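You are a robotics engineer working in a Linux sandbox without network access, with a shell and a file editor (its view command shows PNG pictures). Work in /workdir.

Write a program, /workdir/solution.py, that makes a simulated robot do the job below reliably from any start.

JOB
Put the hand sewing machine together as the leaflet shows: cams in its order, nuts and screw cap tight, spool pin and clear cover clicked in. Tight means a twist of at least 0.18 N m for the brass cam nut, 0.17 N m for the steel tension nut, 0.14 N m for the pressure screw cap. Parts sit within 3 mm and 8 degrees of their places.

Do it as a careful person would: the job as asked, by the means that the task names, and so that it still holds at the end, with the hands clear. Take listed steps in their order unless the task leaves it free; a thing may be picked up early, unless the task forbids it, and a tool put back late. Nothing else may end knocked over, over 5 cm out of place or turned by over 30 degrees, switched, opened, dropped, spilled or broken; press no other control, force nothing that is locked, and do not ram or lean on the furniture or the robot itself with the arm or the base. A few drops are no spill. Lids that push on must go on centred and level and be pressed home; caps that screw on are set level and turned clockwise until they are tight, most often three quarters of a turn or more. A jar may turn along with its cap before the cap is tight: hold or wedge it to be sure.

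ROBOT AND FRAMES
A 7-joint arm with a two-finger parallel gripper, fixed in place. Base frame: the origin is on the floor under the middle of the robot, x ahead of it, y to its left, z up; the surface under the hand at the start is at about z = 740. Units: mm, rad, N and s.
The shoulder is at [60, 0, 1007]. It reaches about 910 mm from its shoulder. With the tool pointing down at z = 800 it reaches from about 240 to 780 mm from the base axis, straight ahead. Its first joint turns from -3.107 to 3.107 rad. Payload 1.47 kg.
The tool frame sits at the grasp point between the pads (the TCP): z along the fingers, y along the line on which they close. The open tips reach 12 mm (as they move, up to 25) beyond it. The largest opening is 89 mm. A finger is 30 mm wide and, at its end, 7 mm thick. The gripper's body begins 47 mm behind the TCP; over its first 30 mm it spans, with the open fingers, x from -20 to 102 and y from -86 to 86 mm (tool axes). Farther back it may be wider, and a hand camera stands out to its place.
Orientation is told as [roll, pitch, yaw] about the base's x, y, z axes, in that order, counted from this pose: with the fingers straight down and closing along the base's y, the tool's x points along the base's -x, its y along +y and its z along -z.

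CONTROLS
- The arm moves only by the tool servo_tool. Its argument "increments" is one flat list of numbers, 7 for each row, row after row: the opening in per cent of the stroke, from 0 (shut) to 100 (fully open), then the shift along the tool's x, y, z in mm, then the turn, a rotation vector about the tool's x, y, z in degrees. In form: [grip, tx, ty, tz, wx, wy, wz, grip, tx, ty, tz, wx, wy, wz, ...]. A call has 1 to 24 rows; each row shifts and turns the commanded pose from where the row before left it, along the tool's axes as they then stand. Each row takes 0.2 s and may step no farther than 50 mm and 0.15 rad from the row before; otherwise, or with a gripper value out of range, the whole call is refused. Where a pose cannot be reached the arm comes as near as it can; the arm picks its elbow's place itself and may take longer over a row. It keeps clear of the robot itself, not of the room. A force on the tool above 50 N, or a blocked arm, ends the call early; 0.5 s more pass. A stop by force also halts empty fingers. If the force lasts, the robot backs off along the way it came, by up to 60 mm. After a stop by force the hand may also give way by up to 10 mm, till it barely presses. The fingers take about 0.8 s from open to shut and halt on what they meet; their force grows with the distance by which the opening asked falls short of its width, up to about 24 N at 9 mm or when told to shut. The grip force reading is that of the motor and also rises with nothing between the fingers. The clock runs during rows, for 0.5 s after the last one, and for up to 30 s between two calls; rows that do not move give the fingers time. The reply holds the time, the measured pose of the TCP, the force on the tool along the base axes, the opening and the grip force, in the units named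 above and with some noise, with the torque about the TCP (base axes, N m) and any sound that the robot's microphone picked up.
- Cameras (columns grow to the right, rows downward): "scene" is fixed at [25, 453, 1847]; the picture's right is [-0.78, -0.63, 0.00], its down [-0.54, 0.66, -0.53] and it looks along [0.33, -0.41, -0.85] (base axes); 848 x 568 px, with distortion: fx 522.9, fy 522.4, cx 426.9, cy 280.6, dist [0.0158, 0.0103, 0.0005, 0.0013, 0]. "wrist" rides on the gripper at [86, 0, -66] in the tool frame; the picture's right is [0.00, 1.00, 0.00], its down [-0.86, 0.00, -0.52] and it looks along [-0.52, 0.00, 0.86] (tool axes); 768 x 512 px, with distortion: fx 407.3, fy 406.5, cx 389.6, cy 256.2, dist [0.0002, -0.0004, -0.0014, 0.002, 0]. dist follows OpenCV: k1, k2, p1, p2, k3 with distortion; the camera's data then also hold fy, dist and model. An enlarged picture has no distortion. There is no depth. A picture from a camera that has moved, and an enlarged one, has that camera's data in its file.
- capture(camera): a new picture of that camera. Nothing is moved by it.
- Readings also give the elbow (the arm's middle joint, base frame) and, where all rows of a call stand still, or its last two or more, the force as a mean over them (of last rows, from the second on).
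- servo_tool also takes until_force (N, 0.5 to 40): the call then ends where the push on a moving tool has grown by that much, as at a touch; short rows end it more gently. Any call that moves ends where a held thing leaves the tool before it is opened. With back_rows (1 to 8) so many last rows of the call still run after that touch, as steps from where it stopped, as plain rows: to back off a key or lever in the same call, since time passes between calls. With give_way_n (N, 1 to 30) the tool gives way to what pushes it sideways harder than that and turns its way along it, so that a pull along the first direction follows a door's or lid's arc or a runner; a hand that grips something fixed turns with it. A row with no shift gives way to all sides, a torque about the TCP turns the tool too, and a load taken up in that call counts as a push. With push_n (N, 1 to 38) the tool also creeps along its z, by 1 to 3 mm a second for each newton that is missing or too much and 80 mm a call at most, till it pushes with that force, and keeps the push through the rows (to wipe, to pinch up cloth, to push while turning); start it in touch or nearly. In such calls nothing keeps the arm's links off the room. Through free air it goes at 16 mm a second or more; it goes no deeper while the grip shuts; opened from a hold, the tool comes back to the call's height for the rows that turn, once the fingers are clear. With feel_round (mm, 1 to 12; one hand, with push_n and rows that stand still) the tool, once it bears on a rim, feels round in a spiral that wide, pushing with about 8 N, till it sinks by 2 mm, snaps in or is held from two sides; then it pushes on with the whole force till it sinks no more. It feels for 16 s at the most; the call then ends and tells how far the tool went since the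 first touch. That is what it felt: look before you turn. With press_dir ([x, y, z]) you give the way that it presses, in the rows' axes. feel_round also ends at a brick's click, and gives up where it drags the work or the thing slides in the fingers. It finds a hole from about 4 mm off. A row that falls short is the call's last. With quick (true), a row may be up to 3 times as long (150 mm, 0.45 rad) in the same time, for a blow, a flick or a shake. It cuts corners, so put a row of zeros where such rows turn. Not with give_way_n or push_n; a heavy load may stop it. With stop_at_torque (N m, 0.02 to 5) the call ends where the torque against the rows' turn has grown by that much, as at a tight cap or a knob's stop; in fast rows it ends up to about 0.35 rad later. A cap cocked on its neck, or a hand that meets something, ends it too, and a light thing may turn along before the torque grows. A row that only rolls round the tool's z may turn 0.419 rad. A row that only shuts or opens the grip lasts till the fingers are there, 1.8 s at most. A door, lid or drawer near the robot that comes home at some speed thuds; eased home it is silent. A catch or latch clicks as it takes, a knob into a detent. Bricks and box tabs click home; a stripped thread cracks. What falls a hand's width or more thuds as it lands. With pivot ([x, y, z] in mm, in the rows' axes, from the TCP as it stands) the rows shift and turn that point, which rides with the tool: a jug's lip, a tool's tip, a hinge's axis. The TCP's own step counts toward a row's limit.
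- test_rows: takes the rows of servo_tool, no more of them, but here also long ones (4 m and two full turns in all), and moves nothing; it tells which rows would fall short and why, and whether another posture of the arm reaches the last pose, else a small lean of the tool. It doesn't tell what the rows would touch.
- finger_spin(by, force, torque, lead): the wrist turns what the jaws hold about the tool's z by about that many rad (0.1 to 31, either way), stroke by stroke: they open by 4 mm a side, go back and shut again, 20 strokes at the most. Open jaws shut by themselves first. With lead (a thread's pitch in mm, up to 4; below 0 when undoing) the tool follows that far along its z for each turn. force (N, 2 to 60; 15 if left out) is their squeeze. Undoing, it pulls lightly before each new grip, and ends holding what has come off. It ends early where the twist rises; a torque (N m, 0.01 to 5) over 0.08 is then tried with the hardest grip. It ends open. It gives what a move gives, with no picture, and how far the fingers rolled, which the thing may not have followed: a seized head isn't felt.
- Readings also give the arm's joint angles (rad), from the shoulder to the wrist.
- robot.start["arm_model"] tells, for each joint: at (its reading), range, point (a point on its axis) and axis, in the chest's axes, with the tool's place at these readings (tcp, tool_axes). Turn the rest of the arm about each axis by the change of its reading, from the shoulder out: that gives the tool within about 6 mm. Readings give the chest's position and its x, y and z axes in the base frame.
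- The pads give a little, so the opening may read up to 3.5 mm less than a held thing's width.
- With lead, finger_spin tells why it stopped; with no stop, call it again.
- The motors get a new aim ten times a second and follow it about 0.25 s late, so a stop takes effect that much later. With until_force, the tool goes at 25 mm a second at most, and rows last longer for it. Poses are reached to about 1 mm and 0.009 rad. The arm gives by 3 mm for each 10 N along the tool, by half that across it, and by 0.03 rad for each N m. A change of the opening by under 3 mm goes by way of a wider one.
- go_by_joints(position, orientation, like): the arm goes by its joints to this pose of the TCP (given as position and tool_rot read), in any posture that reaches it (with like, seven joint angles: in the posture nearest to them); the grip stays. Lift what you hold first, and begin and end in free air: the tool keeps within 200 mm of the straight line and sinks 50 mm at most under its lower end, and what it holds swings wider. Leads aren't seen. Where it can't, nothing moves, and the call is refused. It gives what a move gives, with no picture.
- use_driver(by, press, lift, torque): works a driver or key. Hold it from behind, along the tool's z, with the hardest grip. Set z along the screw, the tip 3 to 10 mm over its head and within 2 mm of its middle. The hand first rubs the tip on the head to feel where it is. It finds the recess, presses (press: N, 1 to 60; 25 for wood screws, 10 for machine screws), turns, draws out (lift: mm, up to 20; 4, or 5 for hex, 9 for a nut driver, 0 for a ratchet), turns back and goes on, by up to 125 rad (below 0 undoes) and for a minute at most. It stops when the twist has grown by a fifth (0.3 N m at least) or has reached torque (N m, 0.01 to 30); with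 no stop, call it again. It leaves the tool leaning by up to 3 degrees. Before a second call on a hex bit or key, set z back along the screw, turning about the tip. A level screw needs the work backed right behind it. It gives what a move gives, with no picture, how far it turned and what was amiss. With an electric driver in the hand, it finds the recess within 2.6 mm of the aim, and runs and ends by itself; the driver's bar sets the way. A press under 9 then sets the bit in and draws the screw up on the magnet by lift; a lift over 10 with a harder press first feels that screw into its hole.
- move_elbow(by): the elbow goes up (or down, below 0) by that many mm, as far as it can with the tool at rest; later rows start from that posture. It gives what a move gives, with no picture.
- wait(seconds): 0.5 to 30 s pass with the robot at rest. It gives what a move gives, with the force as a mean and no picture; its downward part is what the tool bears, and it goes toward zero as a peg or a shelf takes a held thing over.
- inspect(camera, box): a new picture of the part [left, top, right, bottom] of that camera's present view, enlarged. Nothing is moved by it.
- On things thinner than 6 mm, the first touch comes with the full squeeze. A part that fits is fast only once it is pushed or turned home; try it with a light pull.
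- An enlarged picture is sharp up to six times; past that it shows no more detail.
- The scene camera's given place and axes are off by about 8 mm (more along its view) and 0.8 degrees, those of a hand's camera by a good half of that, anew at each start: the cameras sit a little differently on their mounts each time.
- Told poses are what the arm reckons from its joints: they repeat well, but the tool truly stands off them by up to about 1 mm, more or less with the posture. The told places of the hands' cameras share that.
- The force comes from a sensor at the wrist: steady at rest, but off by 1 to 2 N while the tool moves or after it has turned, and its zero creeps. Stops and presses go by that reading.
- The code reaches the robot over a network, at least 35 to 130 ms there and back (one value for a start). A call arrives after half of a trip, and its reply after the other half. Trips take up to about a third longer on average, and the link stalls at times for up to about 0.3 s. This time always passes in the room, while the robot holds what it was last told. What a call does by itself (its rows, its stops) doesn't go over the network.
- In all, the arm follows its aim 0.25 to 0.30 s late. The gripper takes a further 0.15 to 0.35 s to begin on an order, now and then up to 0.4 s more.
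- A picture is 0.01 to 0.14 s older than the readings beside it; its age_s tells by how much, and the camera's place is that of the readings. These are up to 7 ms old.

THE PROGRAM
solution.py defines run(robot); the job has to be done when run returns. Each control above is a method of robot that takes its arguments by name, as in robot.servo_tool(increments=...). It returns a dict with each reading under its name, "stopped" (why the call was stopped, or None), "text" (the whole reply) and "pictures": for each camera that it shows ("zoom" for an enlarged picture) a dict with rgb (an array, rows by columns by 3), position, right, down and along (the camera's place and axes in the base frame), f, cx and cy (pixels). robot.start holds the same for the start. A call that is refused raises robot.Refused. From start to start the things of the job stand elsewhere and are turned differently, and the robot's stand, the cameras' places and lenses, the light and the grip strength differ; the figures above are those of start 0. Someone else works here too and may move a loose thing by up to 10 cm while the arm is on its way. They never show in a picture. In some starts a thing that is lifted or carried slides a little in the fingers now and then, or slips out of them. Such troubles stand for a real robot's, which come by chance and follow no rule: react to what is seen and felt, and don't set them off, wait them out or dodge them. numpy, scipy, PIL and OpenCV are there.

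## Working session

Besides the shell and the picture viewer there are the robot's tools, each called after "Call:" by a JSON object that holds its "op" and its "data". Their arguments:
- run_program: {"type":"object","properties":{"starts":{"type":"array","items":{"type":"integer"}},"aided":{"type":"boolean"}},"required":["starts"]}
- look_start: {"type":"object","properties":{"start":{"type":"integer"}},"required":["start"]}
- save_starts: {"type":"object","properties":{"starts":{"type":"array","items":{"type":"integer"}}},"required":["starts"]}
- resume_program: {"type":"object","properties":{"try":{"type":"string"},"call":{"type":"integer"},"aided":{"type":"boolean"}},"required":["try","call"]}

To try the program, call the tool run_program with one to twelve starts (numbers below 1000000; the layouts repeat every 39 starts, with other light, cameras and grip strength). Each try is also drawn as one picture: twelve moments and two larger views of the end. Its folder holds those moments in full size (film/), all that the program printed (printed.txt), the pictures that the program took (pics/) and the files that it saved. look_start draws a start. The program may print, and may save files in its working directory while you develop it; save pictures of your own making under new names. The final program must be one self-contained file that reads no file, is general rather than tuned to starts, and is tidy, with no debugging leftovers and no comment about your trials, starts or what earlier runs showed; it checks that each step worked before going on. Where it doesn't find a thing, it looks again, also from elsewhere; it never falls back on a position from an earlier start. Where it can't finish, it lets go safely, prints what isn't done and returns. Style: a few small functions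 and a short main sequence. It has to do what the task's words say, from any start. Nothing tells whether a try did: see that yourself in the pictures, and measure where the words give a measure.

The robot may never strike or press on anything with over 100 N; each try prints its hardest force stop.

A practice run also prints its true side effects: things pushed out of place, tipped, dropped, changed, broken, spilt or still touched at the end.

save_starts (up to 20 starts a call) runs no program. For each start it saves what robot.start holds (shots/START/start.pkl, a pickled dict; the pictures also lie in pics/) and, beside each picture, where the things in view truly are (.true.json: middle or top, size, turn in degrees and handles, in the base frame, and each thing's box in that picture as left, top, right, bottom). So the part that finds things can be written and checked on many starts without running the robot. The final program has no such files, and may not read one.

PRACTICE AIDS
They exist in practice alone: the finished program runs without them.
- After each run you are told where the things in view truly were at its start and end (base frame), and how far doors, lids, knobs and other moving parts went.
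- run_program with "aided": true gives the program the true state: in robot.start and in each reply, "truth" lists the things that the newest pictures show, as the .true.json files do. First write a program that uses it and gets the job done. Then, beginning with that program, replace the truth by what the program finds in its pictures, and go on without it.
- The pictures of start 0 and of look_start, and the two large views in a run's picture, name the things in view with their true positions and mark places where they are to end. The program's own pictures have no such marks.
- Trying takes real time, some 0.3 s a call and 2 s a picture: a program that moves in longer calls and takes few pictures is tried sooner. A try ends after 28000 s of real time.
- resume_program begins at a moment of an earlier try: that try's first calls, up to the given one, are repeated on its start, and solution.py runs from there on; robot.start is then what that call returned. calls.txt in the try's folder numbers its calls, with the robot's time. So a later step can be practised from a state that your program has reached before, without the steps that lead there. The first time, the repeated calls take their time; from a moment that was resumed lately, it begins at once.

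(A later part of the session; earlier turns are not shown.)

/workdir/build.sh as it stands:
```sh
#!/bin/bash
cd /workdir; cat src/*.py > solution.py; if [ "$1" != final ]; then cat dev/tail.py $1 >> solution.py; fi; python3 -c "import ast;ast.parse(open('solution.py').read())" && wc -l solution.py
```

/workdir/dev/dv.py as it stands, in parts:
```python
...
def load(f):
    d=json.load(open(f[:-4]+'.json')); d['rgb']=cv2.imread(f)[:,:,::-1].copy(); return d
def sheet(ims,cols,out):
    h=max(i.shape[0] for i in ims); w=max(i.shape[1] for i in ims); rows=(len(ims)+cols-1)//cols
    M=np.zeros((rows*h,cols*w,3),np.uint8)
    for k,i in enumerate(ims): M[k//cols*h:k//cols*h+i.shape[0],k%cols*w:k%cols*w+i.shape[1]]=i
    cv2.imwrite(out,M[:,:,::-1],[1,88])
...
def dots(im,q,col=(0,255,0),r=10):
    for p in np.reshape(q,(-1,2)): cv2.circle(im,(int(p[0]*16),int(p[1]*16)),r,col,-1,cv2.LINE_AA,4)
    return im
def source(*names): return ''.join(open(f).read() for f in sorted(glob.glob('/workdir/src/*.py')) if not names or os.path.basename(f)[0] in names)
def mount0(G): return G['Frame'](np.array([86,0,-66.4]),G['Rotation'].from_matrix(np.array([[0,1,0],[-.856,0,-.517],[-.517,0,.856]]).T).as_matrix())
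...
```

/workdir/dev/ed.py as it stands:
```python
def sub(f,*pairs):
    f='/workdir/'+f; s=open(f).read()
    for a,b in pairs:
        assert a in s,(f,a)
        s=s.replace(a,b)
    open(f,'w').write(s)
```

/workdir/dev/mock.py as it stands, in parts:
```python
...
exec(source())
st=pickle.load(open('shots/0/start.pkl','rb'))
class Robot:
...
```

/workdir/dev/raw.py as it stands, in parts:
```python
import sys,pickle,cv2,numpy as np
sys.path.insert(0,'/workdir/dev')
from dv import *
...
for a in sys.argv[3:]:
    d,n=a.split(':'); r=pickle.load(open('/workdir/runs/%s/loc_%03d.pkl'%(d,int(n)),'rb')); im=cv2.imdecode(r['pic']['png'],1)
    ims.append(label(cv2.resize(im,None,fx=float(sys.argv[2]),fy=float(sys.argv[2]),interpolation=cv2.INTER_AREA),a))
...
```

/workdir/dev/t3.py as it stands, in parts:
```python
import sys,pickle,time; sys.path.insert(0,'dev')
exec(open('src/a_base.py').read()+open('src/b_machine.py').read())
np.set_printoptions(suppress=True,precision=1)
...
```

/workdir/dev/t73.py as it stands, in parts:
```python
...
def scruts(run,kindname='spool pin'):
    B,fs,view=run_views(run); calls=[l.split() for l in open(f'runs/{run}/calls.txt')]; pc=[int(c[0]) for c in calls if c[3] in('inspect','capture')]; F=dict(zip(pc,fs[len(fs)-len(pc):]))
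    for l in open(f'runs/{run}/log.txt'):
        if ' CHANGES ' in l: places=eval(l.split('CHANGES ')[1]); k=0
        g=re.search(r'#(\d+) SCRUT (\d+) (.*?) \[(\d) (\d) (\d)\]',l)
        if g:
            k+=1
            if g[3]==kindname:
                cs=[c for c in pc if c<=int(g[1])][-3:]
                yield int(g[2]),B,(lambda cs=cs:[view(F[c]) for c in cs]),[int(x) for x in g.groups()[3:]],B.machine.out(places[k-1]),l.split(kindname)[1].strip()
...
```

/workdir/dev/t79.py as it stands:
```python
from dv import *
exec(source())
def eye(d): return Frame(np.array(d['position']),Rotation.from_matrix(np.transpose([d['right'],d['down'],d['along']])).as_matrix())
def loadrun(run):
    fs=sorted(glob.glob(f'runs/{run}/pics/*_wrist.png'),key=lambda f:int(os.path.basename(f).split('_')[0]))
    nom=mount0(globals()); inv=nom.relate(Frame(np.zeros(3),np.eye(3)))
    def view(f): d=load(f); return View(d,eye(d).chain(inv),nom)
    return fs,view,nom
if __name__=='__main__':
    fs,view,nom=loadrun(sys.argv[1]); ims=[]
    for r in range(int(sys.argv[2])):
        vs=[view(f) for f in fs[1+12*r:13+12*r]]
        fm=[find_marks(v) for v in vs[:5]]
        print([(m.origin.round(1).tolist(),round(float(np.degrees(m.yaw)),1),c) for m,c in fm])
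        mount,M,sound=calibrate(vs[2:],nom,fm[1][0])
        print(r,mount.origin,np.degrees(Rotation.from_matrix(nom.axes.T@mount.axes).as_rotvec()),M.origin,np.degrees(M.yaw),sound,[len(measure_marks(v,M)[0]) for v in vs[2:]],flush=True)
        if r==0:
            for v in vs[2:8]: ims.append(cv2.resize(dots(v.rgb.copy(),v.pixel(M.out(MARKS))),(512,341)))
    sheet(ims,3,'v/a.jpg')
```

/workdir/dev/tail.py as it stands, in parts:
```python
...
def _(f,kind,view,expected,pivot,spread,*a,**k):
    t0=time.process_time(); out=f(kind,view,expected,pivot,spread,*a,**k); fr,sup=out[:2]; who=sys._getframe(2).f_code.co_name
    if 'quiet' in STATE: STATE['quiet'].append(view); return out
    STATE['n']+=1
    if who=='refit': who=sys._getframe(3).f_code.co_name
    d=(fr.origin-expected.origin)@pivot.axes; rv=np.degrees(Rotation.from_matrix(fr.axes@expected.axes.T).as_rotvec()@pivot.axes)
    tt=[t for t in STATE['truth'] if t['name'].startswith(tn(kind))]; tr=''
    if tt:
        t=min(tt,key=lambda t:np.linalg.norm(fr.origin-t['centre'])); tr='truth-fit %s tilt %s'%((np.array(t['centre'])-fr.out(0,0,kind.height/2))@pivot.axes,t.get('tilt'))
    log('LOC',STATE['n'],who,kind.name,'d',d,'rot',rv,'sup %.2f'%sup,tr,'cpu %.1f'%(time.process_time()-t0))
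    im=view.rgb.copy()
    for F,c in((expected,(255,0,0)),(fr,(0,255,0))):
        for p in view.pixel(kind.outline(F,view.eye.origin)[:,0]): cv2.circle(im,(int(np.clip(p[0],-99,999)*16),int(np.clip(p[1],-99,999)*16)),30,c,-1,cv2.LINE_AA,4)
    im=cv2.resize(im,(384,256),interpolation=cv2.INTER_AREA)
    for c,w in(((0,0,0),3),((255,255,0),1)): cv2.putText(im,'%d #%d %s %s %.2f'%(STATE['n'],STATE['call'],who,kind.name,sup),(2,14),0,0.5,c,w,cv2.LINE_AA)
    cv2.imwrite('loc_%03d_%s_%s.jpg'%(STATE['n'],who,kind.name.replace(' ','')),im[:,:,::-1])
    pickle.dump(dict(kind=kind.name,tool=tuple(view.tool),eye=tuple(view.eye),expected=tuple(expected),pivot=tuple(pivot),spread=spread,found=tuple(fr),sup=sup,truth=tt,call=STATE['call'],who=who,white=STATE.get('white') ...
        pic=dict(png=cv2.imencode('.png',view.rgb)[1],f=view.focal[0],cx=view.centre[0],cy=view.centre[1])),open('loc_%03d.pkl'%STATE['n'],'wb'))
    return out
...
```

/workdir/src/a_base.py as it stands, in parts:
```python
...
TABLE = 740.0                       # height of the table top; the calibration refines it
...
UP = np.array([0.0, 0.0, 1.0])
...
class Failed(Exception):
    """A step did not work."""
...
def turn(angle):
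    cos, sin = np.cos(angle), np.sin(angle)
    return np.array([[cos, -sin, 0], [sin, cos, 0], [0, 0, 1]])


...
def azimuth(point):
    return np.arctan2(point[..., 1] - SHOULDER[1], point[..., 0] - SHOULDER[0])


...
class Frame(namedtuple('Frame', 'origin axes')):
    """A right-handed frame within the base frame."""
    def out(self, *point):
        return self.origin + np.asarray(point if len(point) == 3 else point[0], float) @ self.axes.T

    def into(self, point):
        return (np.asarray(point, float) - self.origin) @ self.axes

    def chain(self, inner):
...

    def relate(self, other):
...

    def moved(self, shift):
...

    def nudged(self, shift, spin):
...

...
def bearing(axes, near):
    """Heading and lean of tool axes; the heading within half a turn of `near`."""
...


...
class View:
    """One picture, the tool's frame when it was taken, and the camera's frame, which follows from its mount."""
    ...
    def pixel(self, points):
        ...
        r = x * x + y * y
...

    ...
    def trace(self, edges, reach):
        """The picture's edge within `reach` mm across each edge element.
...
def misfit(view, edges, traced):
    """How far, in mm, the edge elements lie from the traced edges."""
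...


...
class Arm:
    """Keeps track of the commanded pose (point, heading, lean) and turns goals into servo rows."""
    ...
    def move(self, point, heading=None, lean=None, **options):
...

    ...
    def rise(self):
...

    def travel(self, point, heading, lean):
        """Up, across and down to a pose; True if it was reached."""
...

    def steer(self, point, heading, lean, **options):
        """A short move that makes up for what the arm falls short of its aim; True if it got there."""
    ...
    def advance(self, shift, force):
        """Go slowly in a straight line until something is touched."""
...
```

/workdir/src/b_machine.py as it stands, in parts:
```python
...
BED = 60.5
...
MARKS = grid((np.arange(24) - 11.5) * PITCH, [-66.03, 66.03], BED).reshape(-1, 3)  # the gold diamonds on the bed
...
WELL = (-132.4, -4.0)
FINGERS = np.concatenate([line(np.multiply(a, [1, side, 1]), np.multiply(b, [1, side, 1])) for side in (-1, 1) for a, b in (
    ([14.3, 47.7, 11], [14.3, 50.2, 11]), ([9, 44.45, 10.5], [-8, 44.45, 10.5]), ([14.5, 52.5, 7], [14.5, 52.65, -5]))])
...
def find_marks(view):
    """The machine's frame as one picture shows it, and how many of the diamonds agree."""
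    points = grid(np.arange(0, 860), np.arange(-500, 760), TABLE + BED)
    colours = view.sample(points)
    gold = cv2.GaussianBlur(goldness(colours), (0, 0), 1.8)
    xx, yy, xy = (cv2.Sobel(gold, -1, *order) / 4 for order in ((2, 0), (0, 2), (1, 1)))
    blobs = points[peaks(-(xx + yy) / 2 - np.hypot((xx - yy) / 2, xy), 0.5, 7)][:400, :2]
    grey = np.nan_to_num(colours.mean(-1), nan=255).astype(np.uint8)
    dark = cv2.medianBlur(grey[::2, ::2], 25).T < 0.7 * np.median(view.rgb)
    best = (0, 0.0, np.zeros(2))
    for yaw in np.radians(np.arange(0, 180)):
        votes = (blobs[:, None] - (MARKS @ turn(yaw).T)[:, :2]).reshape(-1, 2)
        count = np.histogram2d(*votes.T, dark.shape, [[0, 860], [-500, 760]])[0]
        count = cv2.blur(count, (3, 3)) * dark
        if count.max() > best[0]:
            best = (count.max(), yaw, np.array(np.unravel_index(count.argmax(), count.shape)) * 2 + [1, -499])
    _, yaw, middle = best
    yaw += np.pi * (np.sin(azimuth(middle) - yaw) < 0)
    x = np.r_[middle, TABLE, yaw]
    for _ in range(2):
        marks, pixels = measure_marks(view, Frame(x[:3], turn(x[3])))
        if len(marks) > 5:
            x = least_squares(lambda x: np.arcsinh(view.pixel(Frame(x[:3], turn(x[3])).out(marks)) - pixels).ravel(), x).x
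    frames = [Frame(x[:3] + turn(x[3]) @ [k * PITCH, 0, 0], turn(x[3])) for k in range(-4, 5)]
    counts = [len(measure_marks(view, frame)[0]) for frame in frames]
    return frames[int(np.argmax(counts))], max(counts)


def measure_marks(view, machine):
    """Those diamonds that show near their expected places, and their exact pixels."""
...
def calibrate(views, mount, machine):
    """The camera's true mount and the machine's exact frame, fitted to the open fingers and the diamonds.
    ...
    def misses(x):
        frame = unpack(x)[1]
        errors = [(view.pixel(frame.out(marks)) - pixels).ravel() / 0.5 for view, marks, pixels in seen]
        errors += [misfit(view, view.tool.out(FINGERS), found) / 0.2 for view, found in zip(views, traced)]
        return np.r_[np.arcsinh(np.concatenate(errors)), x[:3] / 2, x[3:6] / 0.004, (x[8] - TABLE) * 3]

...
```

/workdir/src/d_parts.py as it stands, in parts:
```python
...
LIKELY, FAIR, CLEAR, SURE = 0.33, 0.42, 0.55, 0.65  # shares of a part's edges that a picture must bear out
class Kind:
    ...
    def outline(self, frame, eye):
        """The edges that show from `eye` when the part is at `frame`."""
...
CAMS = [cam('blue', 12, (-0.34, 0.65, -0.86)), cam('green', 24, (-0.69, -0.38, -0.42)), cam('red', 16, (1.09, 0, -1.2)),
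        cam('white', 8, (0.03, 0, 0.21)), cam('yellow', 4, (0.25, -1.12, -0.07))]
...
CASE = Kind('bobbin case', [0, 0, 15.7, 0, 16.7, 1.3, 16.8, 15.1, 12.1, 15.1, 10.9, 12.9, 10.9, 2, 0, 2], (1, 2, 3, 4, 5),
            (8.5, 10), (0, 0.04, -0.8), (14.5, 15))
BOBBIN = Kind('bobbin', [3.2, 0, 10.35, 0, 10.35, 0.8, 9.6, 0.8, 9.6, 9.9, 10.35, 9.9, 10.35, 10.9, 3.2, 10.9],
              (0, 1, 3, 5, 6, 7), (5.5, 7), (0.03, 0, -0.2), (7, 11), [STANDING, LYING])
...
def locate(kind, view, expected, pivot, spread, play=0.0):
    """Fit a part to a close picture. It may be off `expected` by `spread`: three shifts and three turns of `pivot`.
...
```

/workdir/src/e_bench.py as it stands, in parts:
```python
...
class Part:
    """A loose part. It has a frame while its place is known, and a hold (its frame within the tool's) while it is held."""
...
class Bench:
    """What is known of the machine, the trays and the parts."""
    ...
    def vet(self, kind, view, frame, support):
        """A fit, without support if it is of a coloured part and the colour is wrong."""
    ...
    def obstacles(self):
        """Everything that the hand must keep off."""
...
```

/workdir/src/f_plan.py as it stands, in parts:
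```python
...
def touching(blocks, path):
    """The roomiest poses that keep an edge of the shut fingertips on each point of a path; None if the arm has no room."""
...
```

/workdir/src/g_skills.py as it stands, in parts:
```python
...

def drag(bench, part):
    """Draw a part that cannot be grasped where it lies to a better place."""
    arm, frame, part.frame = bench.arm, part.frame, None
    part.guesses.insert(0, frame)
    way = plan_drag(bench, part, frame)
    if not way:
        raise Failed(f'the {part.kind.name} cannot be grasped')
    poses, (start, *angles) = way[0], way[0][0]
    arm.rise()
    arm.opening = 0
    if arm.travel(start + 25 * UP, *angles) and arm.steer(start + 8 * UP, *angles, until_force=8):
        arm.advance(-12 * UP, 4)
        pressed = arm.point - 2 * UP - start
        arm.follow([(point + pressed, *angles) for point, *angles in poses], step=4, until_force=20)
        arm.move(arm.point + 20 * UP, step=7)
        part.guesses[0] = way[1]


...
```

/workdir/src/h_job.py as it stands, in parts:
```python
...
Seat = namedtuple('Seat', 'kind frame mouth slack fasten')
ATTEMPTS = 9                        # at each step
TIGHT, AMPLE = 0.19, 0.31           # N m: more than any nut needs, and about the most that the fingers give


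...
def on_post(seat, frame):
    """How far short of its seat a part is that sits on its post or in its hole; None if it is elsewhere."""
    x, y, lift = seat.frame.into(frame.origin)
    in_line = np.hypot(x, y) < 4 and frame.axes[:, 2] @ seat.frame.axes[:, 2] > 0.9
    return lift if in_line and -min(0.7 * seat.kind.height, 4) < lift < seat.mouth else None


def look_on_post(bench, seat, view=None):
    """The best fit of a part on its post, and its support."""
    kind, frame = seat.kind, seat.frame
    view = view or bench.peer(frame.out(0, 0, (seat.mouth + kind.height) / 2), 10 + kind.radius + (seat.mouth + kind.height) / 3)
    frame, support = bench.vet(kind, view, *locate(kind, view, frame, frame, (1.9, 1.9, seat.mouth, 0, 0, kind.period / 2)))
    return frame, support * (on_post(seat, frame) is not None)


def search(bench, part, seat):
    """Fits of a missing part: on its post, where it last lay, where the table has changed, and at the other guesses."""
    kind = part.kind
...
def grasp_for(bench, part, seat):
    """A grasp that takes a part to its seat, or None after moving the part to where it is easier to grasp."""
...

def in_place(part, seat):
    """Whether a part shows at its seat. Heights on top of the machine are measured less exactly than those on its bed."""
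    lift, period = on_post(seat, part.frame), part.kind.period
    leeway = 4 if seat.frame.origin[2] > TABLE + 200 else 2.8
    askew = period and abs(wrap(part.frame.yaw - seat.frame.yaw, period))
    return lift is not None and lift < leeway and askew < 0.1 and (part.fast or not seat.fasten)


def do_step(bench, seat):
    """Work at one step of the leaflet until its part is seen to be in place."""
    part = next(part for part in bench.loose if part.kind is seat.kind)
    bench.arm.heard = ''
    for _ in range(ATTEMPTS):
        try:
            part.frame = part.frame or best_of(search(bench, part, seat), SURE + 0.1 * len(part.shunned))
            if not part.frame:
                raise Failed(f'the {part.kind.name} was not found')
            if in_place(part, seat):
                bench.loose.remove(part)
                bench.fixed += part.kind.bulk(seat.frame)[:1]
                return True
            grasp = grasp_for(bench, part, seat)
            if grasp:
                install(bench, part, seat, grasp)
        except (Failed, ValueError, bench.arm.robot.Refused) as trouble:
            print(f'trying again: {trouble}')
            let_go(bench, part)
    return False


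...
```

View /workdir/v/a.jpg

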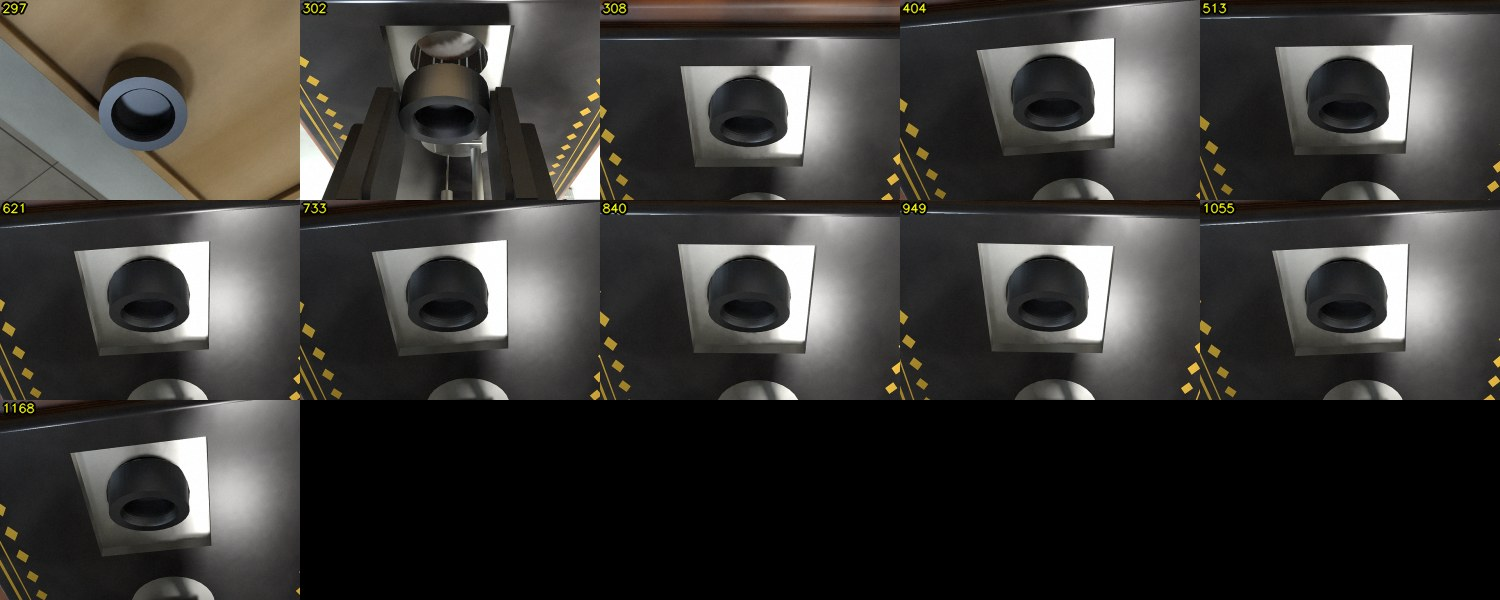

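```bash
cd /workdir; cat > /tmp/edit5.py <<'EOF'
import sys; sys.path.insert(0,'/workdir/dev')
from ed import sub
sub('src/b_machine.py',
('''    best = (0, 0.0, np.zeros(2))
    for yaw in np.radians(np.arange(0, 180)):
        votes = (blobs[:, None] - (MARKS @ turn(yaw).T)[:, :2]).reshape(-1, 2)
''','''    best = (0, 0.0, 1.0, np.zeros(2))
    for yaw, scale in product(np.radians(np.arange(0, 180)), (0.96, 0.98, 1.0, 1.02, 1.04)):  # the camera may sit nearer
        votes = (blobs[:, None] - scale * (MARKS @ turn(yaw).T)[:, :2]).reshape(-1, 2)
'''),
('''            best = (count.max(), yaw, np.array(np.unravel_index(count.argmax(), count.shape)) * 2 + [1, -499])
    _, yaw, middle = best
    yaw += np.pi * (np.sin(azimuth(middle) - yaw) < 0)
    x = np.r_[middle, TABLE, yaw]
''','''            best = (count.max(), yaw, scale, np.array(np.unravel_index(count.argmax(), count.shape)) * 2 + [1, -499])
    _, yaw, scale, middle = best
    yaw += np.pi * (np.sin(azimuth(middle) - yaw) < 0)
    x = np.r_[view.eye.origin + (np.r_[middle, TABLE + BED] - view.eye.origin) / scale - BED * UP, yaw]
'''),
('for k in range(-4, 5)]','for k in range(-6, 7)]'))
EOF
python3 /tmp/edit5.py; cat > dev/t80.py <<'EOF'
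from t79 import *
fs,view,nom=loadrun(sys.argv[1])
for r in eval(sys.argv[2]):
    vs=[view(f) for f in fs[1+12*r:13+12*r]]; t=time.time()
    fm=[find_marks(v) for v in vs[:5]]
    print([(m.origin.round().tolist(),c) for m,c in fm],'%.1f s'%(time.time()-t))
    mount,M,sound=calibrate(vs[2:],nom,fm[1][0])
    e=np.concatenate([np.abs(misfit(v,v.tool.out(FINGERS),tr))[tr[2]>0] for v in vs[2:] for tr in [v.trace(v.tool.out(FINGERS),1)]])
    print(r,mount.origin,np.degrees(Rotation.from_matrix(nom.axes.T@mount.axes).as_rotvec()),M.origin,'%.2f'%np.degrees(M.yaw),sound,[len(measure_marks(v,M)[0]) for v in vs[2:]],'fingers %d med %.2f'%(len(e),np.median(e)),flush=True)
    pickle.dump((tuple(mount),tuple(M)),open('/tmp/cal_%s_%d.pkl'%(sys.argv[1],r),'wb'))
EOF
export OMP_NUM_THREADS=1; (timeout 200 python3 dev/t80.py 040_start1001 '(2,3)' > /tmp/a.txt;  timeout 200 python3 dev/t80.py 040_start1002 '(0,)' >> /tmp/a.txt) & timeout 200 python3 dev/t80.py 040_start1001 '(0,1)'; wait; cat /tmp/a.txt
```

```text
[([527.0, 136.0, 756.0], 34), ([529.0, 139.0, 756.0], 48), ([529.0, 139.0, 756.0], 48), ([541.0, 140.0, 758.0], 47), ([528.0, 129.0, 757.0], 48)] 7.4 s
0 [ 81.55   5.02 -50.93] [0.23 0.2  0.14] [536.57 131.96 740.55] -90.11 True [48, 47, 48, 34, 23, 25, 24, 24, 12, 3] fingers 596 med 0.04
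[([527.0, 132.0, 756.0], 31), ([529.0, 139.0, 756.0], 48), ([529.0, 139.0, 756.0], 48), ([541.0, 140.0, 758.0], 47), ([529.0, 129.0, 757.0], 48)] 6.7 s
1 [ 81.51   5.02 -50.96] [0.26 0.19 0.12] [536.69 132.06 740.58] -90.09 True [48, 47, 48, 34, 23, 25, 24, 24, 11, 3] fingers 594 med 0.04
[([529.0, 140.0, 757.0], 42), ([529.0, 139.0, 756.0], 48), ([529.0, 139.0, 756.0], 48), ([541.0, 140.0, 757.0], 48), ([529.0, 128.0, 757.0], 48)] 7.2 s
2 [ 81.51   5.   -50.97] [0.26 0.21 0.14] [536.83 131.86 740.66] -90.13 True [48, 48, 48, 33, 24, 23, 24, 24, 14, 4] fingers 597 med 0.05
[([527.0, 134.0, 755.0], 29), ([529.0, 139.0, 756.0], 48), ([529.0, 139.0, 756.0], 48), ([540.0, 140.0, 758.0], 47), ([528.0, 128.0, 757.0], 48)] 6.6 s
3 [ 81.51   5.   -50.96] [0.26 0.2  0.12] [536.76 132.03 740.67] -90.08 True [48, 47, 48, 34, 23, 25, 24, 24, 11, 3] fingers 594 med 0.04
[([433.0, -20.0, 743.0], 41), ([434.0, -19.0, 741.0], 48), ([434.0, -19.0, 740.0], 48), ([432.0, -18.0, 741.0], 48), ([435.0, -18.0, 742.0], 48)] 7.2 s
0 [ 82.91  -0.58 -67.39] [ 0.39 -0.22 -0.33] [433.57 -17.14 740.03] -90.03 True [48, 48, 48, 30, 24, 19, 18, 24, 9, 3] fingers 596 med 0.10
```

```bash
cd /workdir; sed -n '297,316p;400,416p' runs/040_start1001/calls.txt | awk '{printf "%s:%s:%s ",$1,$2,substr($4,1,5)}'; echo; grep -A22 "STEP bobbin case" runs/035_start26/log.txt | cut -c1-170 | tail -14; cat > dev/t81.py <<'EOF'
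from t79 import *
run='040_start1001'; mount,M=[Frame(*x) for x in pickle.load(open('/tmp/cal_040_start1001_3.pkl','rb'))]
nom=mount0(globals()); inv=nom.relate(Frame(np.zeros(3),np.eye(3)))
d='runs/%s/'%run; calls=[l.split() for l in open(d+'calls.txt')]; pc=[int(c[0]) for c in calls if c[3] in('inspect','capture')]
al=sorted(glob.glob(d+'pics/*.png'),key=lambda f:int(os.path.basename(f).split('_')[0]))[2:]
def V(c): x=load(al[pc.index(c)]); return View(x,eye(x).chain(inv),mount)
seat=M.nudged([*WELL,39],np.zeros(3))
if __name__=='__main__':
  ims=[]
  for c in (308,312,404):
    v=V(c); print(c,'tool',M.into(v.tool.origin),bearing(v.tool.axes,0))
    for nm,fr,sp,pl in (('post',seat,(1.9,1.9,15.7,0,0,0),0),('free',seat.moved(9*UP),(3,3,5,.15,.15,0),0.6)):
        f,s=locate(CASE,v,fr,fr,sp,pl); print('  ',nm,seat.into(f.origin),'axis',M.axes.T@f.axes[:,2],'sup %.2f'%s)
        im=dots(v.rgb.copy(),v.pixel(CASE.outline(f,v.eye.origin)[:,0]),r=24); ims.append(cv2.resize(im,(480,320),interpolation=cv2.INTER_AREA))
  sheet(ims[::2]+ims[1::2],3,'v/a.jpg')
EOF
export OMP_NUM_THREADS=1; timeout 100 python3 dev/t81.py
```

```text
297:381.0:inspe 298:384.4:servo 299:386.3:servo 300:388.6:servo 301:392.3:servo 302:392.5:inspe 303:393.5:servo 304:394.9:servo 305:397.0:servo 306:398.1:servo 307:399.3:servo 308:399.5:inspe 309:401.5:servo 310:403.7:go_by 311:404.9:wait 312:405.0:inspe 313:407.2:go_by 314:408.4:wait 315:408.5:inspe 316:411.2:go_by 400:529.0:servo 401:530.3:go_by 402:532.1:go_by 403:533.8:servo 404:534.0:inspe 405:537.2:servo 406:539.3:servo 407:540.8:servo 408:542.5:servo 409:543.5:servo 410:545.6:servo 411:547.4:servo 412:549.6:go_by 413:550.7:wait 414:550.9:inspe 415:551.8:go_by 416:553.0:wait 
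 181.2 #139    . servo 1  [365.4 443.  781.2] F [-0.1 -0.1  0. ] Tz -0.01 w 33.2 22.3 j [ 0.9  0.6  0.   1.7 -0.   1.   0.1] | 
 181.2 #139 ROUTE top 119 len 299 cpu 0.7
 185.0 #140    . servo 12  [531.5 269.7 844.6] F [-1.  -1.2 -1.3] Tz 0.03 w 33.2 21.8 j [ 0.6  0.5  0.   1.8 -0.2  1.  -0.9] | 
 185.0 #141 LOC 27 feel_hold bobbin case d [-0.2 -0.   0.2] rot [-0.   0.2 -0. ] sup 0.83 truth-fit [ 0.2  0.5 -1. ] tilt 0 cpu 0.1
 186.0 #142    . servo 1  [530.8 270.2 835.6] F [-1.  -1.2 -1.1] Tz 0.03 w 33.2 21.6 j [ 0.6  0.5 -0.   1.8 -0.2  1.  -0.9] | 
 186.0 #142      lift 24.6 xy [0.3 0.1]
 187.4 #143    . servo 4 {'until_force': 6} [531.1 270.2 821.2] F [-0.5 -0.2  1.1] Tz 0.02 w 33.2 22.1 j [ 0.6  0.5 -0.   1.8 -0.2  1.  -0.9] | 
 187.4 #143      lift 10.2 xy [0.3 0.3]
 188.6 #144    . servo 1  [531.1 270.3 820.5] F [0.1 0.  0. ] Tz -0.01 w 38.8 0.0 j [ 0.6  0.5 -0.   1.8 -0.2  1.  -0.9] | 
 189.6 #145    . servo 2  [531.  270.4 844.8] F [-0.1 -0.3 -0.1] Tz 0.0 w 39.2 0.1 j [ 0.6  0.5 -0.   1.8 -0.2  1.  -0.9] | 
 190.6 #146    . servo 2  [530.9 270.3 904.1] F [ 0.  -0.1 -0.3] Tz 0.01 w 39.2 0.0 j [ 0.6  0.4 -0.   1.7 -0.2  1.2 -0.9] | 
 190.6 #147 LOC 28 look_on_post bobbin case d [-0.3  0.7 -0.4] rot [-0. -0.  0.] sup 0.70 truth-fit [-0.1 -0.5 -0. ] tilt 0 cpu 0.1
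 190.6 #147 === STEP bobbin real 285
 190.6 #147 PLAN bobbin [-267.7  -70.     9. ] zaxis 1.0 h -0.08 lean 0.29 -> h 1.06 lean 0.29 foot [10.   0.  31.9] cpu 1.8
308 tool [-137.26   -5.1   166.89] (np.float64(1.5668942510019823), np.float64(0.19644020937787185))
   post [ 0.03 -0.1  -0.83] axis [ 0. -0.  1.] sup 0.29
   free [ 0.57 -0.29  8.72] axis [0.07 0.04 1.  ] sup 0.33
312 tool [-282.69  -65.13  413.9 ] (np.float64(0.6426769488421353), np.float64(-0.13322961082300855))
   post [0.24 0.34 8.41] axis [0. 0. 1.] sup 0.31
   free [0.29 0.36 9.33] axis [0.04 0.   1.  ] sup 0.40
404 tool [-136.94   -5.9   182.3 ] (np.float64(1.4782939952313923), np.float64(0.31265118945804965))
   post [0.37 0.38 8.39] axis [0. 0. 1.] sup 0.31
   free [0.25 0.43 8.58] axis [ 0.03 -0.01  1.  ] sup 0.34
```

View /workdir/v/a.jpg

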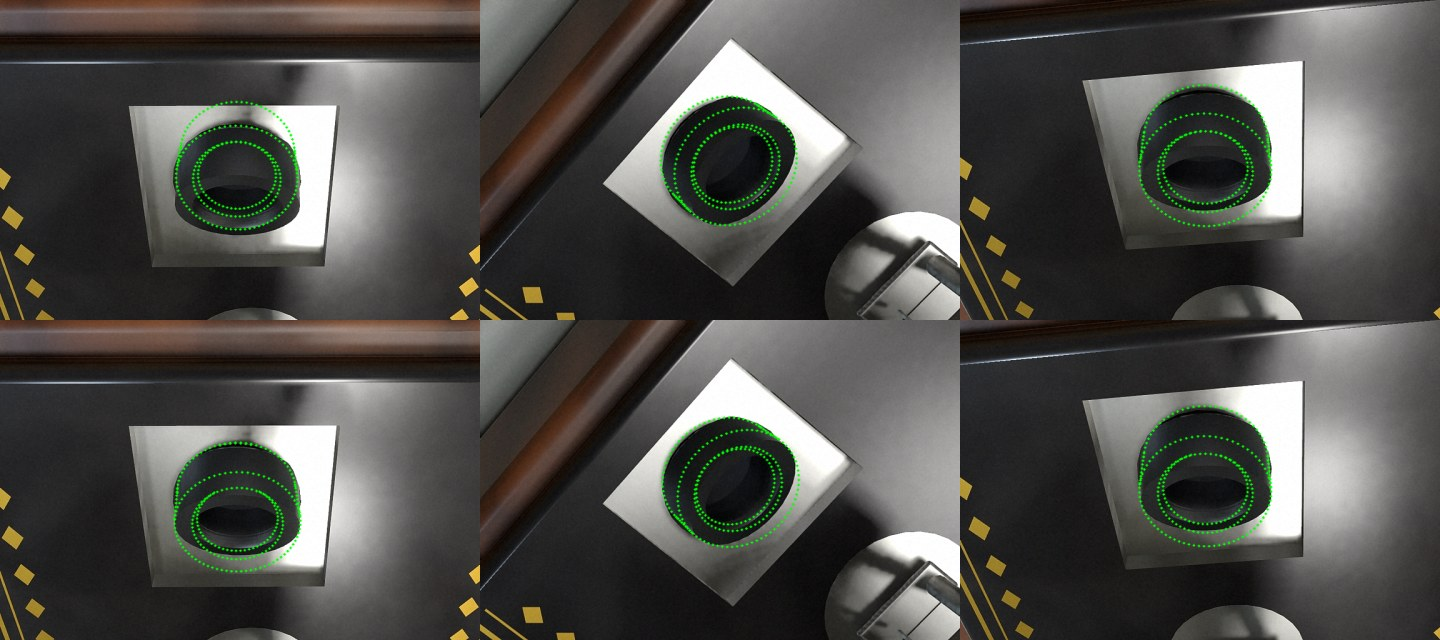

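```bash
cd /workdir; cat > dev/t82.py <<'EOF'
from t81 import *
for c in (308,312,404,414):
    v=V(c); t=time.time(); f,s=locate(CASE,v,seat,seat,(2.9,2.9,15.7,.36,.36,0)); print(c,seat.into(f.origin),'axis',M.axes.T@f.axes[:,2],'sup %.2f'%s,'%.1fs'%(time.time()-t),flush=True)
for fn in sorted(glob.glob('runs/03[4568]_*/loc_*_look_on_post_bobbin*.jpg'))[::2]:
    d=pickle.load(open(os.path.dirname(fn)+'/'+os.path.basename(fn)[:7]+'.pkl','rb')); k=CASE if d['kind']=='bobbin case' else BOBBIN
    T=Frame(*d['tool']); v=View(dict(d['pic'],rgb=cv2.imdecode(d['pic']['png'],1)),T,T.relate(Frame(*d['eye']))); e=Frame(*d['expected'])
    f,s=locate(k,v,e,e,(2.9,2.9,d['spread'][2],.36,.36,0)); print(fn[5:24],k.name,'old',e.into(d['found'][0]).round(1),'%.2f'%d['sup'],'new',e.into(f.origin).round(1),'slope %.2f'%f.slope,'%.2f'%s,flush=True)
EOF
cat > dev/t83.py <<'EOF'
from t79 import *
src=source('b')
for run,true in (('040_start1001',(535,133.6)),('040_start1002',(435,-16.4)),('040_start1003',(485,83.6)),('040_start1004',(485,-66.4))):
  fs,view,nom=loadrun(run); vs=[view(f) for f in fs[1:13]]; m0=find_marks(vs[1])[0]
  for pr in ('x[:3] / 2, x[3:6] / 0.004, (x[8] - TABLE) * 3','x[:3] / [3, 3, 6], x[3:6] / 0.004, (x[8] - TABLE) * 3','x[:3] / [3, 3, 6], x[3:6] / 0.008, (x[8] - TABLE) * 10')[:3 if run[-1]=='1' else 1]:
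    for v in vs: v.eye=v.tool.chain(nom)
    exec(src.replace('x[:3] / 2, x[3:6] / 0.004, (x[8] - TABLE) * 3',pr))
    mount,M,sound=calibrate(vs[2:],nom,m0); print(run,mount.origin,np.degrees(Rotation.from_matrix(nom.axes.T@mount.axes).as_rotvec()),M.origin-[*true,740],'%.2f'%np.degrees(M.yaw),sound,flush=True)
st=pickle.load(open('shots/0/start.pkl','rb'))
class R: start=st
a=Arm(R); print(a.mount.origin,np.degrees(Rotation.from_matrix(nom.axes.T@a.mount.axes).as_rotvec()))
EOF
export OMP_NUM_THREADS=1; timeout 100 python3 dev/t83.py > /tmp/a.txt 2>&1 & timeout 100 python3 dev/t82.py; wait; cat /tmp/a.txt
```

```text
308 [0.31 0.01 3.67] axis [0.31 0.   0.95] sup 0.44 2.6s
312 [0.22 0.29 2.76] axis [ 0.36 -0.    0.93] sup 0.60 2.5s
404 [0.38 0.1  3.52] axis [ 0.3  -0.01  0.95] sup 0.50 2.5s
414 [0.06 0.39 2.81] axis [ 0.36 -0.01  0.93] sup 0.60 2.4s
034_start11/loc_022 bobbin case old [-0.2  0.1 -0.8] 0.71 new [-0.   0.1 -0.9] slope 0.01 0.68
034_start12/loc_021 bobbin case old [ 0.   0.1 -0.8] 0.31 new [-0.2  0.1 -1.5] slope 0.03 0.32
034_start12/loc_030 bobbin case old [-0.3 -0.5 -0.5] 0.76 new [0.2 0.2 0.9] slope 0.07 0.62
034_start14/loc_028 bobbin case old [-0.1 -0.1 -2.1] 0.76 new [-0.1 -0.2 -2. ] slope 0.01 0.75
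034_start15/loc_022 bobbin case old [-0.1  0.5  0.1] 0.74 new [-0.2  0.3  0.1] slope 0.01 0.75
034_start17/loc_022 bobbin case old [-0.1 -0.2 -1. ] 0.75 new [ 0.  -0.1 -1. ] slope 0.01 0.72
034_start18/loc_022 bobbin case old [-0.2 -0.6 -0.6] 0.77 new [-0.1 -0.5 -0.7] slope 0.01 0.74
034_start19/loc_022 bobbin case old [-0.1 -1.  -1.1] 0.69 new [ 0.1 -1.  -1.2] slope 0.01 0.69
034_start21/loc_027 bobbin case old [ 0.1  0.1 -0.3] 0.71 new [ 0.1  0.1 -0.3] slope 0.01 0.71
035_start1/loc_026_ bobbin case old [-0.1 -0.2 -1.7] 0.29 new [-0.3  0.5 -2.7] slope 0.21 0.18
035_start1/loc_034_ bobbin old [ 0.   0.9 -0.5] 0.64 new [ 0.1  0.8 -0.6] slope 0.01 0.63
035_start16/loc_025 bobbin old [-0.1 -0.6 -2. ] 0.66 new [-0.  -0.5 -1.9] slope 0.02 0.67
035_start22/loc_025 bobbin old [-0.1  0.3 -1.1] 0.65 new [-0.2  0.2 -1. ] slope 0.01 0.64
035_start23/loc_029 bobbin old [-0.2 -0.1 -2.5] 0.38 new [0.6 0.1 5.5] slope 0.16 0.34
035_start23/loc_038 bobbin old [-0.2  0.1 -2.8] 0.39 new [ 0.6 -0.1  5.8] slope 0.18 0.35
035_start23/loc_046 bobbin old [-0.2  0.1 -2.2] 0.34 new [0.4 0.1 6.2] slope 0.24 0.38
035_start23/loc_054 bobbin old [-0.2  0.2 -3.4] 0.41 new [ 0.6 -0.   5.3] slope 0.13 0.33
035_start25/loc_028 bobbin case old [-0.1 -0.2 -0.9] 0.72 new [-0.2 -0.1 -0.8] slope 0.01 0.73
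035_start26/loc_028 bobbin case old [-0.3  0.7 -0.4] 0.70 new [-0.1  0.5 -0.3] slope 0.02 0.72
035_start3/loc_022_ bobbin case old [-0.1 -1.  -0.5] 0.74 new [ 0.1 -0.9 -0.6] slope 0.01 0.74
035_start8/loc_028_ bobbin case old [-0.3 -0.1 -0.3] 0.73 new [-0.2 -0.  -0.3] slope 0.01 0.72
036_start23/loc_027 bobbin case old [-0.2 -0.5 -0.8] 0.69 new [-0.  -0.5 -0.9] slope 0.01 0.69
036_start23/loc_034 bobbin old [-0.2  0.  -0.4] 0.66 new [0.2 0.1 1.8] slope 0.11 0.44
036_start27/loc_031 bobbin old [ 0.1 -0.2  0.8] 0.62 new [ 0.1 -0.2  0.7] slope 0.00 0.62
036_start28/loc_025 bobbin old [ 0.3 -0.1  1.1] 0.63 new [ 0.3 -0.1  0.9] slope 0.01 0.62
036_start29/loc_025 bobbin old [-0.2  0.2 -0.2] 0.66 new [0.2 0.1 3.3] slope 0.15 0.49
036_start30/loc_025 bobbin old [-0.  -0.7 -0.4] 0.66 new [-0.  -0.7 -0.4] slope 0.01 0.67
036_start31/loc_025 bobbin old [-0.2  0.4 -0.4] 0.67 new [-0.2  0.4 -0.3] slope 0.01 0.66
036_start32/loc_025 bobbin old [-0.1 -0.3 -1.2] 0.65 new [ 0.  -0.4 -1.2] slope 0.01 0.66
036_start33/loc_025 bobbin old [-0.1 -1.  -0.6] 0.65 new [ 0.  -0.9 -0.6] slope 0.02 0.64
038_start29/loc_025 bobbin old [-0.2  0.  -0.5] 0.65 new [0.3 0.  2.6] slope 0.14 0.51
038_start32/loc_025 bobbin old [-0.  -0.2 -1.3] 0.66 new [ 0.  -0.2 -1.3] slope 0.00 0.65
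038_start33/loc_025 bobbin old [-0.  -0.2 -0.2] 0.63 new [-0.  -0.1 -0.1] slope 0.01 0.65
038_start35/loc_025 bobbin old [0.  0.2 0.3] 0.64 new [-0.1  0.2  0.3] slope 0.00 0.65
040_start1001 [ 81.55   5.02 -50.93] [0.23 0.2  0.14] [ 1.57 -1.64  0.55] -90.11 True
040_start1001 [ 81.54   5.02 -50.93] [0.23 0.2  0.13] [ 1.57 -1.64  0.55] -90.11 True
040_start1001 [ 81.52   5.01 -50.94] [0.25 0.2  0.14] [ 1.65 -1.63  0.28] -90.12 True
040_start1002 [ 82.91  -0.58 -67.39] [ 0.39 -0.22 -0.33] [-1.43 -0.74  0.03] -90.03 True
040_start1003 [ 91.87   1.1  -62.59] [0.2  0.05 0.73] [-0.58 -1.11  0.5 ] -90.03 True
040_start1004 [ 82.9    3.6  -63.91] [-0.25  0.02  0.51] [0.03 0.79 0.46] -90.00 True
[ 85.3   0.2 -66.4] [ 0.04 -0.03  0.01]
```

```bash
cd /workdir; cat > /tmp/edit6.py <<'EOF'
import sys; sys.path.insert(0,'/workdir/dev')
from ed import sub
sub('src/g_skills.py',
('''def drag(bench, part):''','''def touch(arm, pose, depth, force):
    """Bring the shut fingertips down on a point, and at most `depth` beyond it; True if they got there."""
    point, *angles = pose
    arm.rise()
    arm.opening = 0
    over_it = arm.travel(point + 25 * UP, *angles) and arm.steer(point + 8 * UP, *angles, until_force=8)
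    if over_it:
        arm.advance(-(8 + depth) * UP, force)
    return over_it


def unwedge(bench, part):
    """Press on the high side of a part that is stuck aslant in its hole."""
    points, part.frame = part.frame.out(part.kind.surface), None
    poses = touching(bench.obstacles(), points[points[:, 2].argmax(), None])
    if not (poses and touch(bench.arm, poses[0], 7, 15)):
        raise Failed(f'the wedged {part.kind.name} cannot be reached')
    bench.arm.move(bench.arm.point + 20 * UP, step=7)


def drag(bench, part):'''),
('''    poses, (start, *angles) = way[0], way[0][0]
    arm.rise()
    arm.opening = 0
    if arm.travel(start + 25 * UP, *angles) and arm.steer(start + 8 * UP, *angles, until_force=8):
        arm.advance(-12 * UP, 4)
        pressed = arm.point - 2 * UP - start
''','''    poses, drawn = way
    if touch(arm, poses[0], 4, 4):
        pressed = arm.point - 2 * UP - poses[0][0]
'''),
('part.guesses[0] = way[1]','part.guesses[0] = drawn'))
sub('src/h_job.py',
('''    frame, support = bench.vet(kind, view, *locate(kind, view, frame, frame, (1.9, 1.9, seat.mouth, 0, 0, kind.period / 2)))
''','''    frame, support = bench.vet(kind, view, *locate(kind, view, frame, frame, (1.9, 1.9, seat.mouth, 0, 0, kind.period / 2)))
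    if kind is CASE and support < CLEAR:    # it may be wedged aslant, with much of it hidden
        aslant, more = locate(kind, view, seat.frame, Frame(kind.middle(seat.frame), np.eye(3)), (1.9, 1.9, 13, 0.43, 0.43, 0))
        if aslant.slope > WEDGED and more > support:
            frame, support = aslant, 1.15 * more
'''),
('''ATTEMPTS = 9                        # at each step
''','''ATTEMPTS = 9                        # at each step
WEDGED = 0.2                        # the slope from which a part sticks in its hole
'''),
('''    return lift is not None and lift < leeway and askew < 0.1 and (part.fast or not seat.fasten)
''','''    return lift is not None and lift < leeway and askew < 0.1 and not wedged(part, seat) and (part.fast or not seat.fasten)
'''),
('''def in_place(part, seat):''','''def wedged(part, seat):
    return part.kind in (CASE, BOBBIN) and part.frame.slope > WEDGED and on_post(seat, part.frame) is not None


def in_place(part, seat):'''),
('''            grasp = grasp_for(bench, part, seat)
            if grasp:
                install''','''            if wedged(part, seat):
                unwedge(bench, part)
            elif grasp := grasp_for(bench, part, seat):
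                install'''))
EOF
python3 /tmp/edit6.py; cat > dev/t82.py <<'EOF'
from t81 import *
B=Bench.__new__(Bench); B.machine=M; B.trays=[]; B.loose=[]; B.fixed=[]; B.cams=CAMS; B.sheet=M.chain(Frame([238, 158, 0], Rotation.from_euler('x', 1.02).as_matrix())); S=seats(B)[0]
for c in (308,312,404,414):
    v=V(c); t=time.time(); f,s=look_on_post(B,S,v); p=Part(CASE); p.frame=f
    pts=f.out(CASE.surface); top=pts[pts[:,2].argmax(),None]; ps=touching(B.obstacles(),top)
    print(c,seat.into(f.origin),'axis',M.axes.T@f.axes[:,2],'sup %.2f'%s,wedged(p,S),in_place(p,S),M.into(top[0]),ps and (M.into(ps[0][0]),ps[0][1:]),'%.1fs'%(time.time()-t),flush=True)
EOF
export OMP_NUM_THREADS=1; timeout 100 python3 dev/t82.py; cat > dev/first3.py <<'EOF'
_seats=seats
def seats(bench): return _seats(bench)[:3]
ATTEMPTS=4
EOF
./build.sh dev/first3.py
```

```text
308 [-3.44  0.21  8.98] axis [ 0.44 -0.01  0.9 ] sup 0.00 False False [-144.24   -3.91   68.95] (array([-138.86,   -8.51,   96.82]), (np.float64(0.8619180361443772), np.float64(0.30000000000000004))) 2.5s
312 [-3.02  0.39  8.92] axis [ 0.44 -0.    0.9 ] sup 0.00 False False [-143.86   -3.69   68.87] (array([-136.25,   -5.3 ,   96.56]), (np.float64(1.3611210414087442), np.float64(0.275))) 2.6s
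404 [-3.47  0.35  8.93] axis [ 0.44 -0.01  0.9 ] sup 0.00 False False [-144.32   -3.75   68.88] (array([-138.94,   -8.35,   96.75]), (np.float64(0.8619032209798736), np.float64(0.30000000000000004))) 2.6s
414 [-3.05  0.44  8.69] axis [ 0.44 -0.    0.9 ] sup 0.00 False False [-143.91   -3.63   68.64] (array([-136.3 ,   -5.24,   96.33]), (np.float64(1.3611371167517652), np.float64(0.275))) 2.7s
1676 solution.py
```

```bash
cd /workdir; python3 - <<'EOF'
import sys; sys.path.insert(0,'/workdir/dev')
from ed import sub
sub('src/h_job.py',('np.hypot(x, y) < 4 and frame.axes[:, 2] @ seat.frame.axes[:, 2] > 0.9','np.hypot(x, y) < 4.5 and frame.axes[:, 2] @ seat.frame.axes[:, 2] > 0.83'),('13, 0.43, 0.43, 0','13, 0.5, 0.5, 0'))
EOF
export OMP_NUM_THREADS=1; timeout 100 python3 dev/t82.py | cut -c1-100; ./build.sh dev/first3.py
```

```text
308 [-3.45  0.21  9.  ] axis [ 0.44 -0.01  0.9 ] sup 0.95 True False [-144.25   -3.9    68.97] (arra
312 [-3.03  0.39  8.94] axis [ 0.44 -0.    0.9 ] sup 0.89 True False [-143.86   -3.7    68.9 ] (arra
404 [-3.48  0.36  8.95] axis [ 0.44 -0.01  0.9 ] sup 0.93 True False [-144.32   -3.75   68.9 ] (arra
414 [-3.08  0.44  8.74] axis [ 0.44 -0.    0.9 ] sup 0.92 True False [-143.9    -3.64   68.7 ] (arra
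1676 solution.py
```

Call:
{"op": "resume_program", "data": {"try": "040_start1001", "call": 309, "aided": true}}

```text
start 1001: the program ran to its end; ended at 402 s after 0 calls; force stops 0; side effects: none; picture: runs/041_start1001/film.png
truly, at the start (base frame, mm): bobbin case middle [362.0, 440.0, 756.0], turned -167.0 degrees; orange bobbin middle [464.0, 402.0, 755.0], turned -123.0 degrees; bobbin cover plate middle [334.0, 246.0, 749.0], turned -90.0 degrees; blue stitch cam middle [516.0, 562.0, 744.0], turned -51.0 degrees; yellow stitch cam middle [633.0, 482.0, 753.0], turned -90.0 degrees; red stitch cam middle [346.0, 578.0, 744.0], turned 57.0 degrees; white stitch cam middle [569.0, 482.0, 753.0], turned -90.0 degrees; green stitch cam middle [504.0, 462.0, 753.0], turned 86.0 degrees; tension disc middle [377.0, -198.0, 758.0], turned -90.0 degrees; tension disc middle [441.0, -198.0, 758.0], turned -90.0 degrees; spring cup middle [310.0, 329.0, 748.0], turned 10.0 degrees; red spool felt middle [505.0, -198.0, 758.0], turned -90.0 degrees; teal thread spool middle [343.0, -345.0, 768.0], turned -91.0 degrees; wooden crank handle middle [377.0, -282.0, 761.0], turned 91.0 degrees; brass cam nut middle [621.0, -364.0, 747.0], turned 1.0 degrees; clear cam cover middle [505.0, -282.0, 779.0], turned -90.0 degrees
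truly, at the end (base frame, mm): bobbin case middle [531.0, 266.0, 795.0], turned -133.0 degrees; orange bobbin middle [463.0, 402.0, 755.0], turned -123.0 degrees; bobbin cover plate middle [334.0, 246.0, 749.0], turned -90.0 degrees; blue stitch cam middle [516.0, 562.0, 744.0], turned -51.0 degrees; red stitch cam middle [346.0, 578.0, 744.0], turned 57.0 degrees; white stitch cam middle [568.0, 482.0, 753.0], turned -90.0 degrees; green stitch cam middle [503.0, 462.0, 753.0], turned 86.0 degrees; tension disc middle [377.0, -198.0, 758.0], turned -90.0 degrees; tension disc middle [441.0, -198.0, 758.0], turned -90.0 degrees; spring cup middle [310.0, 329.0, 748.0], turned 10.0 degrees; red spool felt middle [505.0, -198.0, 758.0], turned -90.0 degrees; teal thread spool middle [343.0, -345.0, 768.0], turned -91.0 degrees; wooden crank handle middle [377.0, -282.0, 761.0], turned 91.0 degrees; brass cam nut middle [621.0, -364.0, 747.0], turned 1.0 degrees; clear cam cover middle [505.0, -282.0, 779.0], turned -90.0 degrees; steel tension nut middle [678.0, -59.0, 747.0], turned -2.0 degrees
Traceback (most recent call last):
  File "solution.py", line 1671, in run
    try: _run(Spy(robot))
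         ~~~~^^^^^^^^^^^^
  File "solution.py", line 1538, in run
    arm = Arm(robot)
  File "solution.py", line 259, in __init__
    camera = robot.start['pictures']['wrist']
             ~~~~~~~~~~~~~~~~~~~~~~~^^^^^^^^^
KeyError: 'wrist'
```

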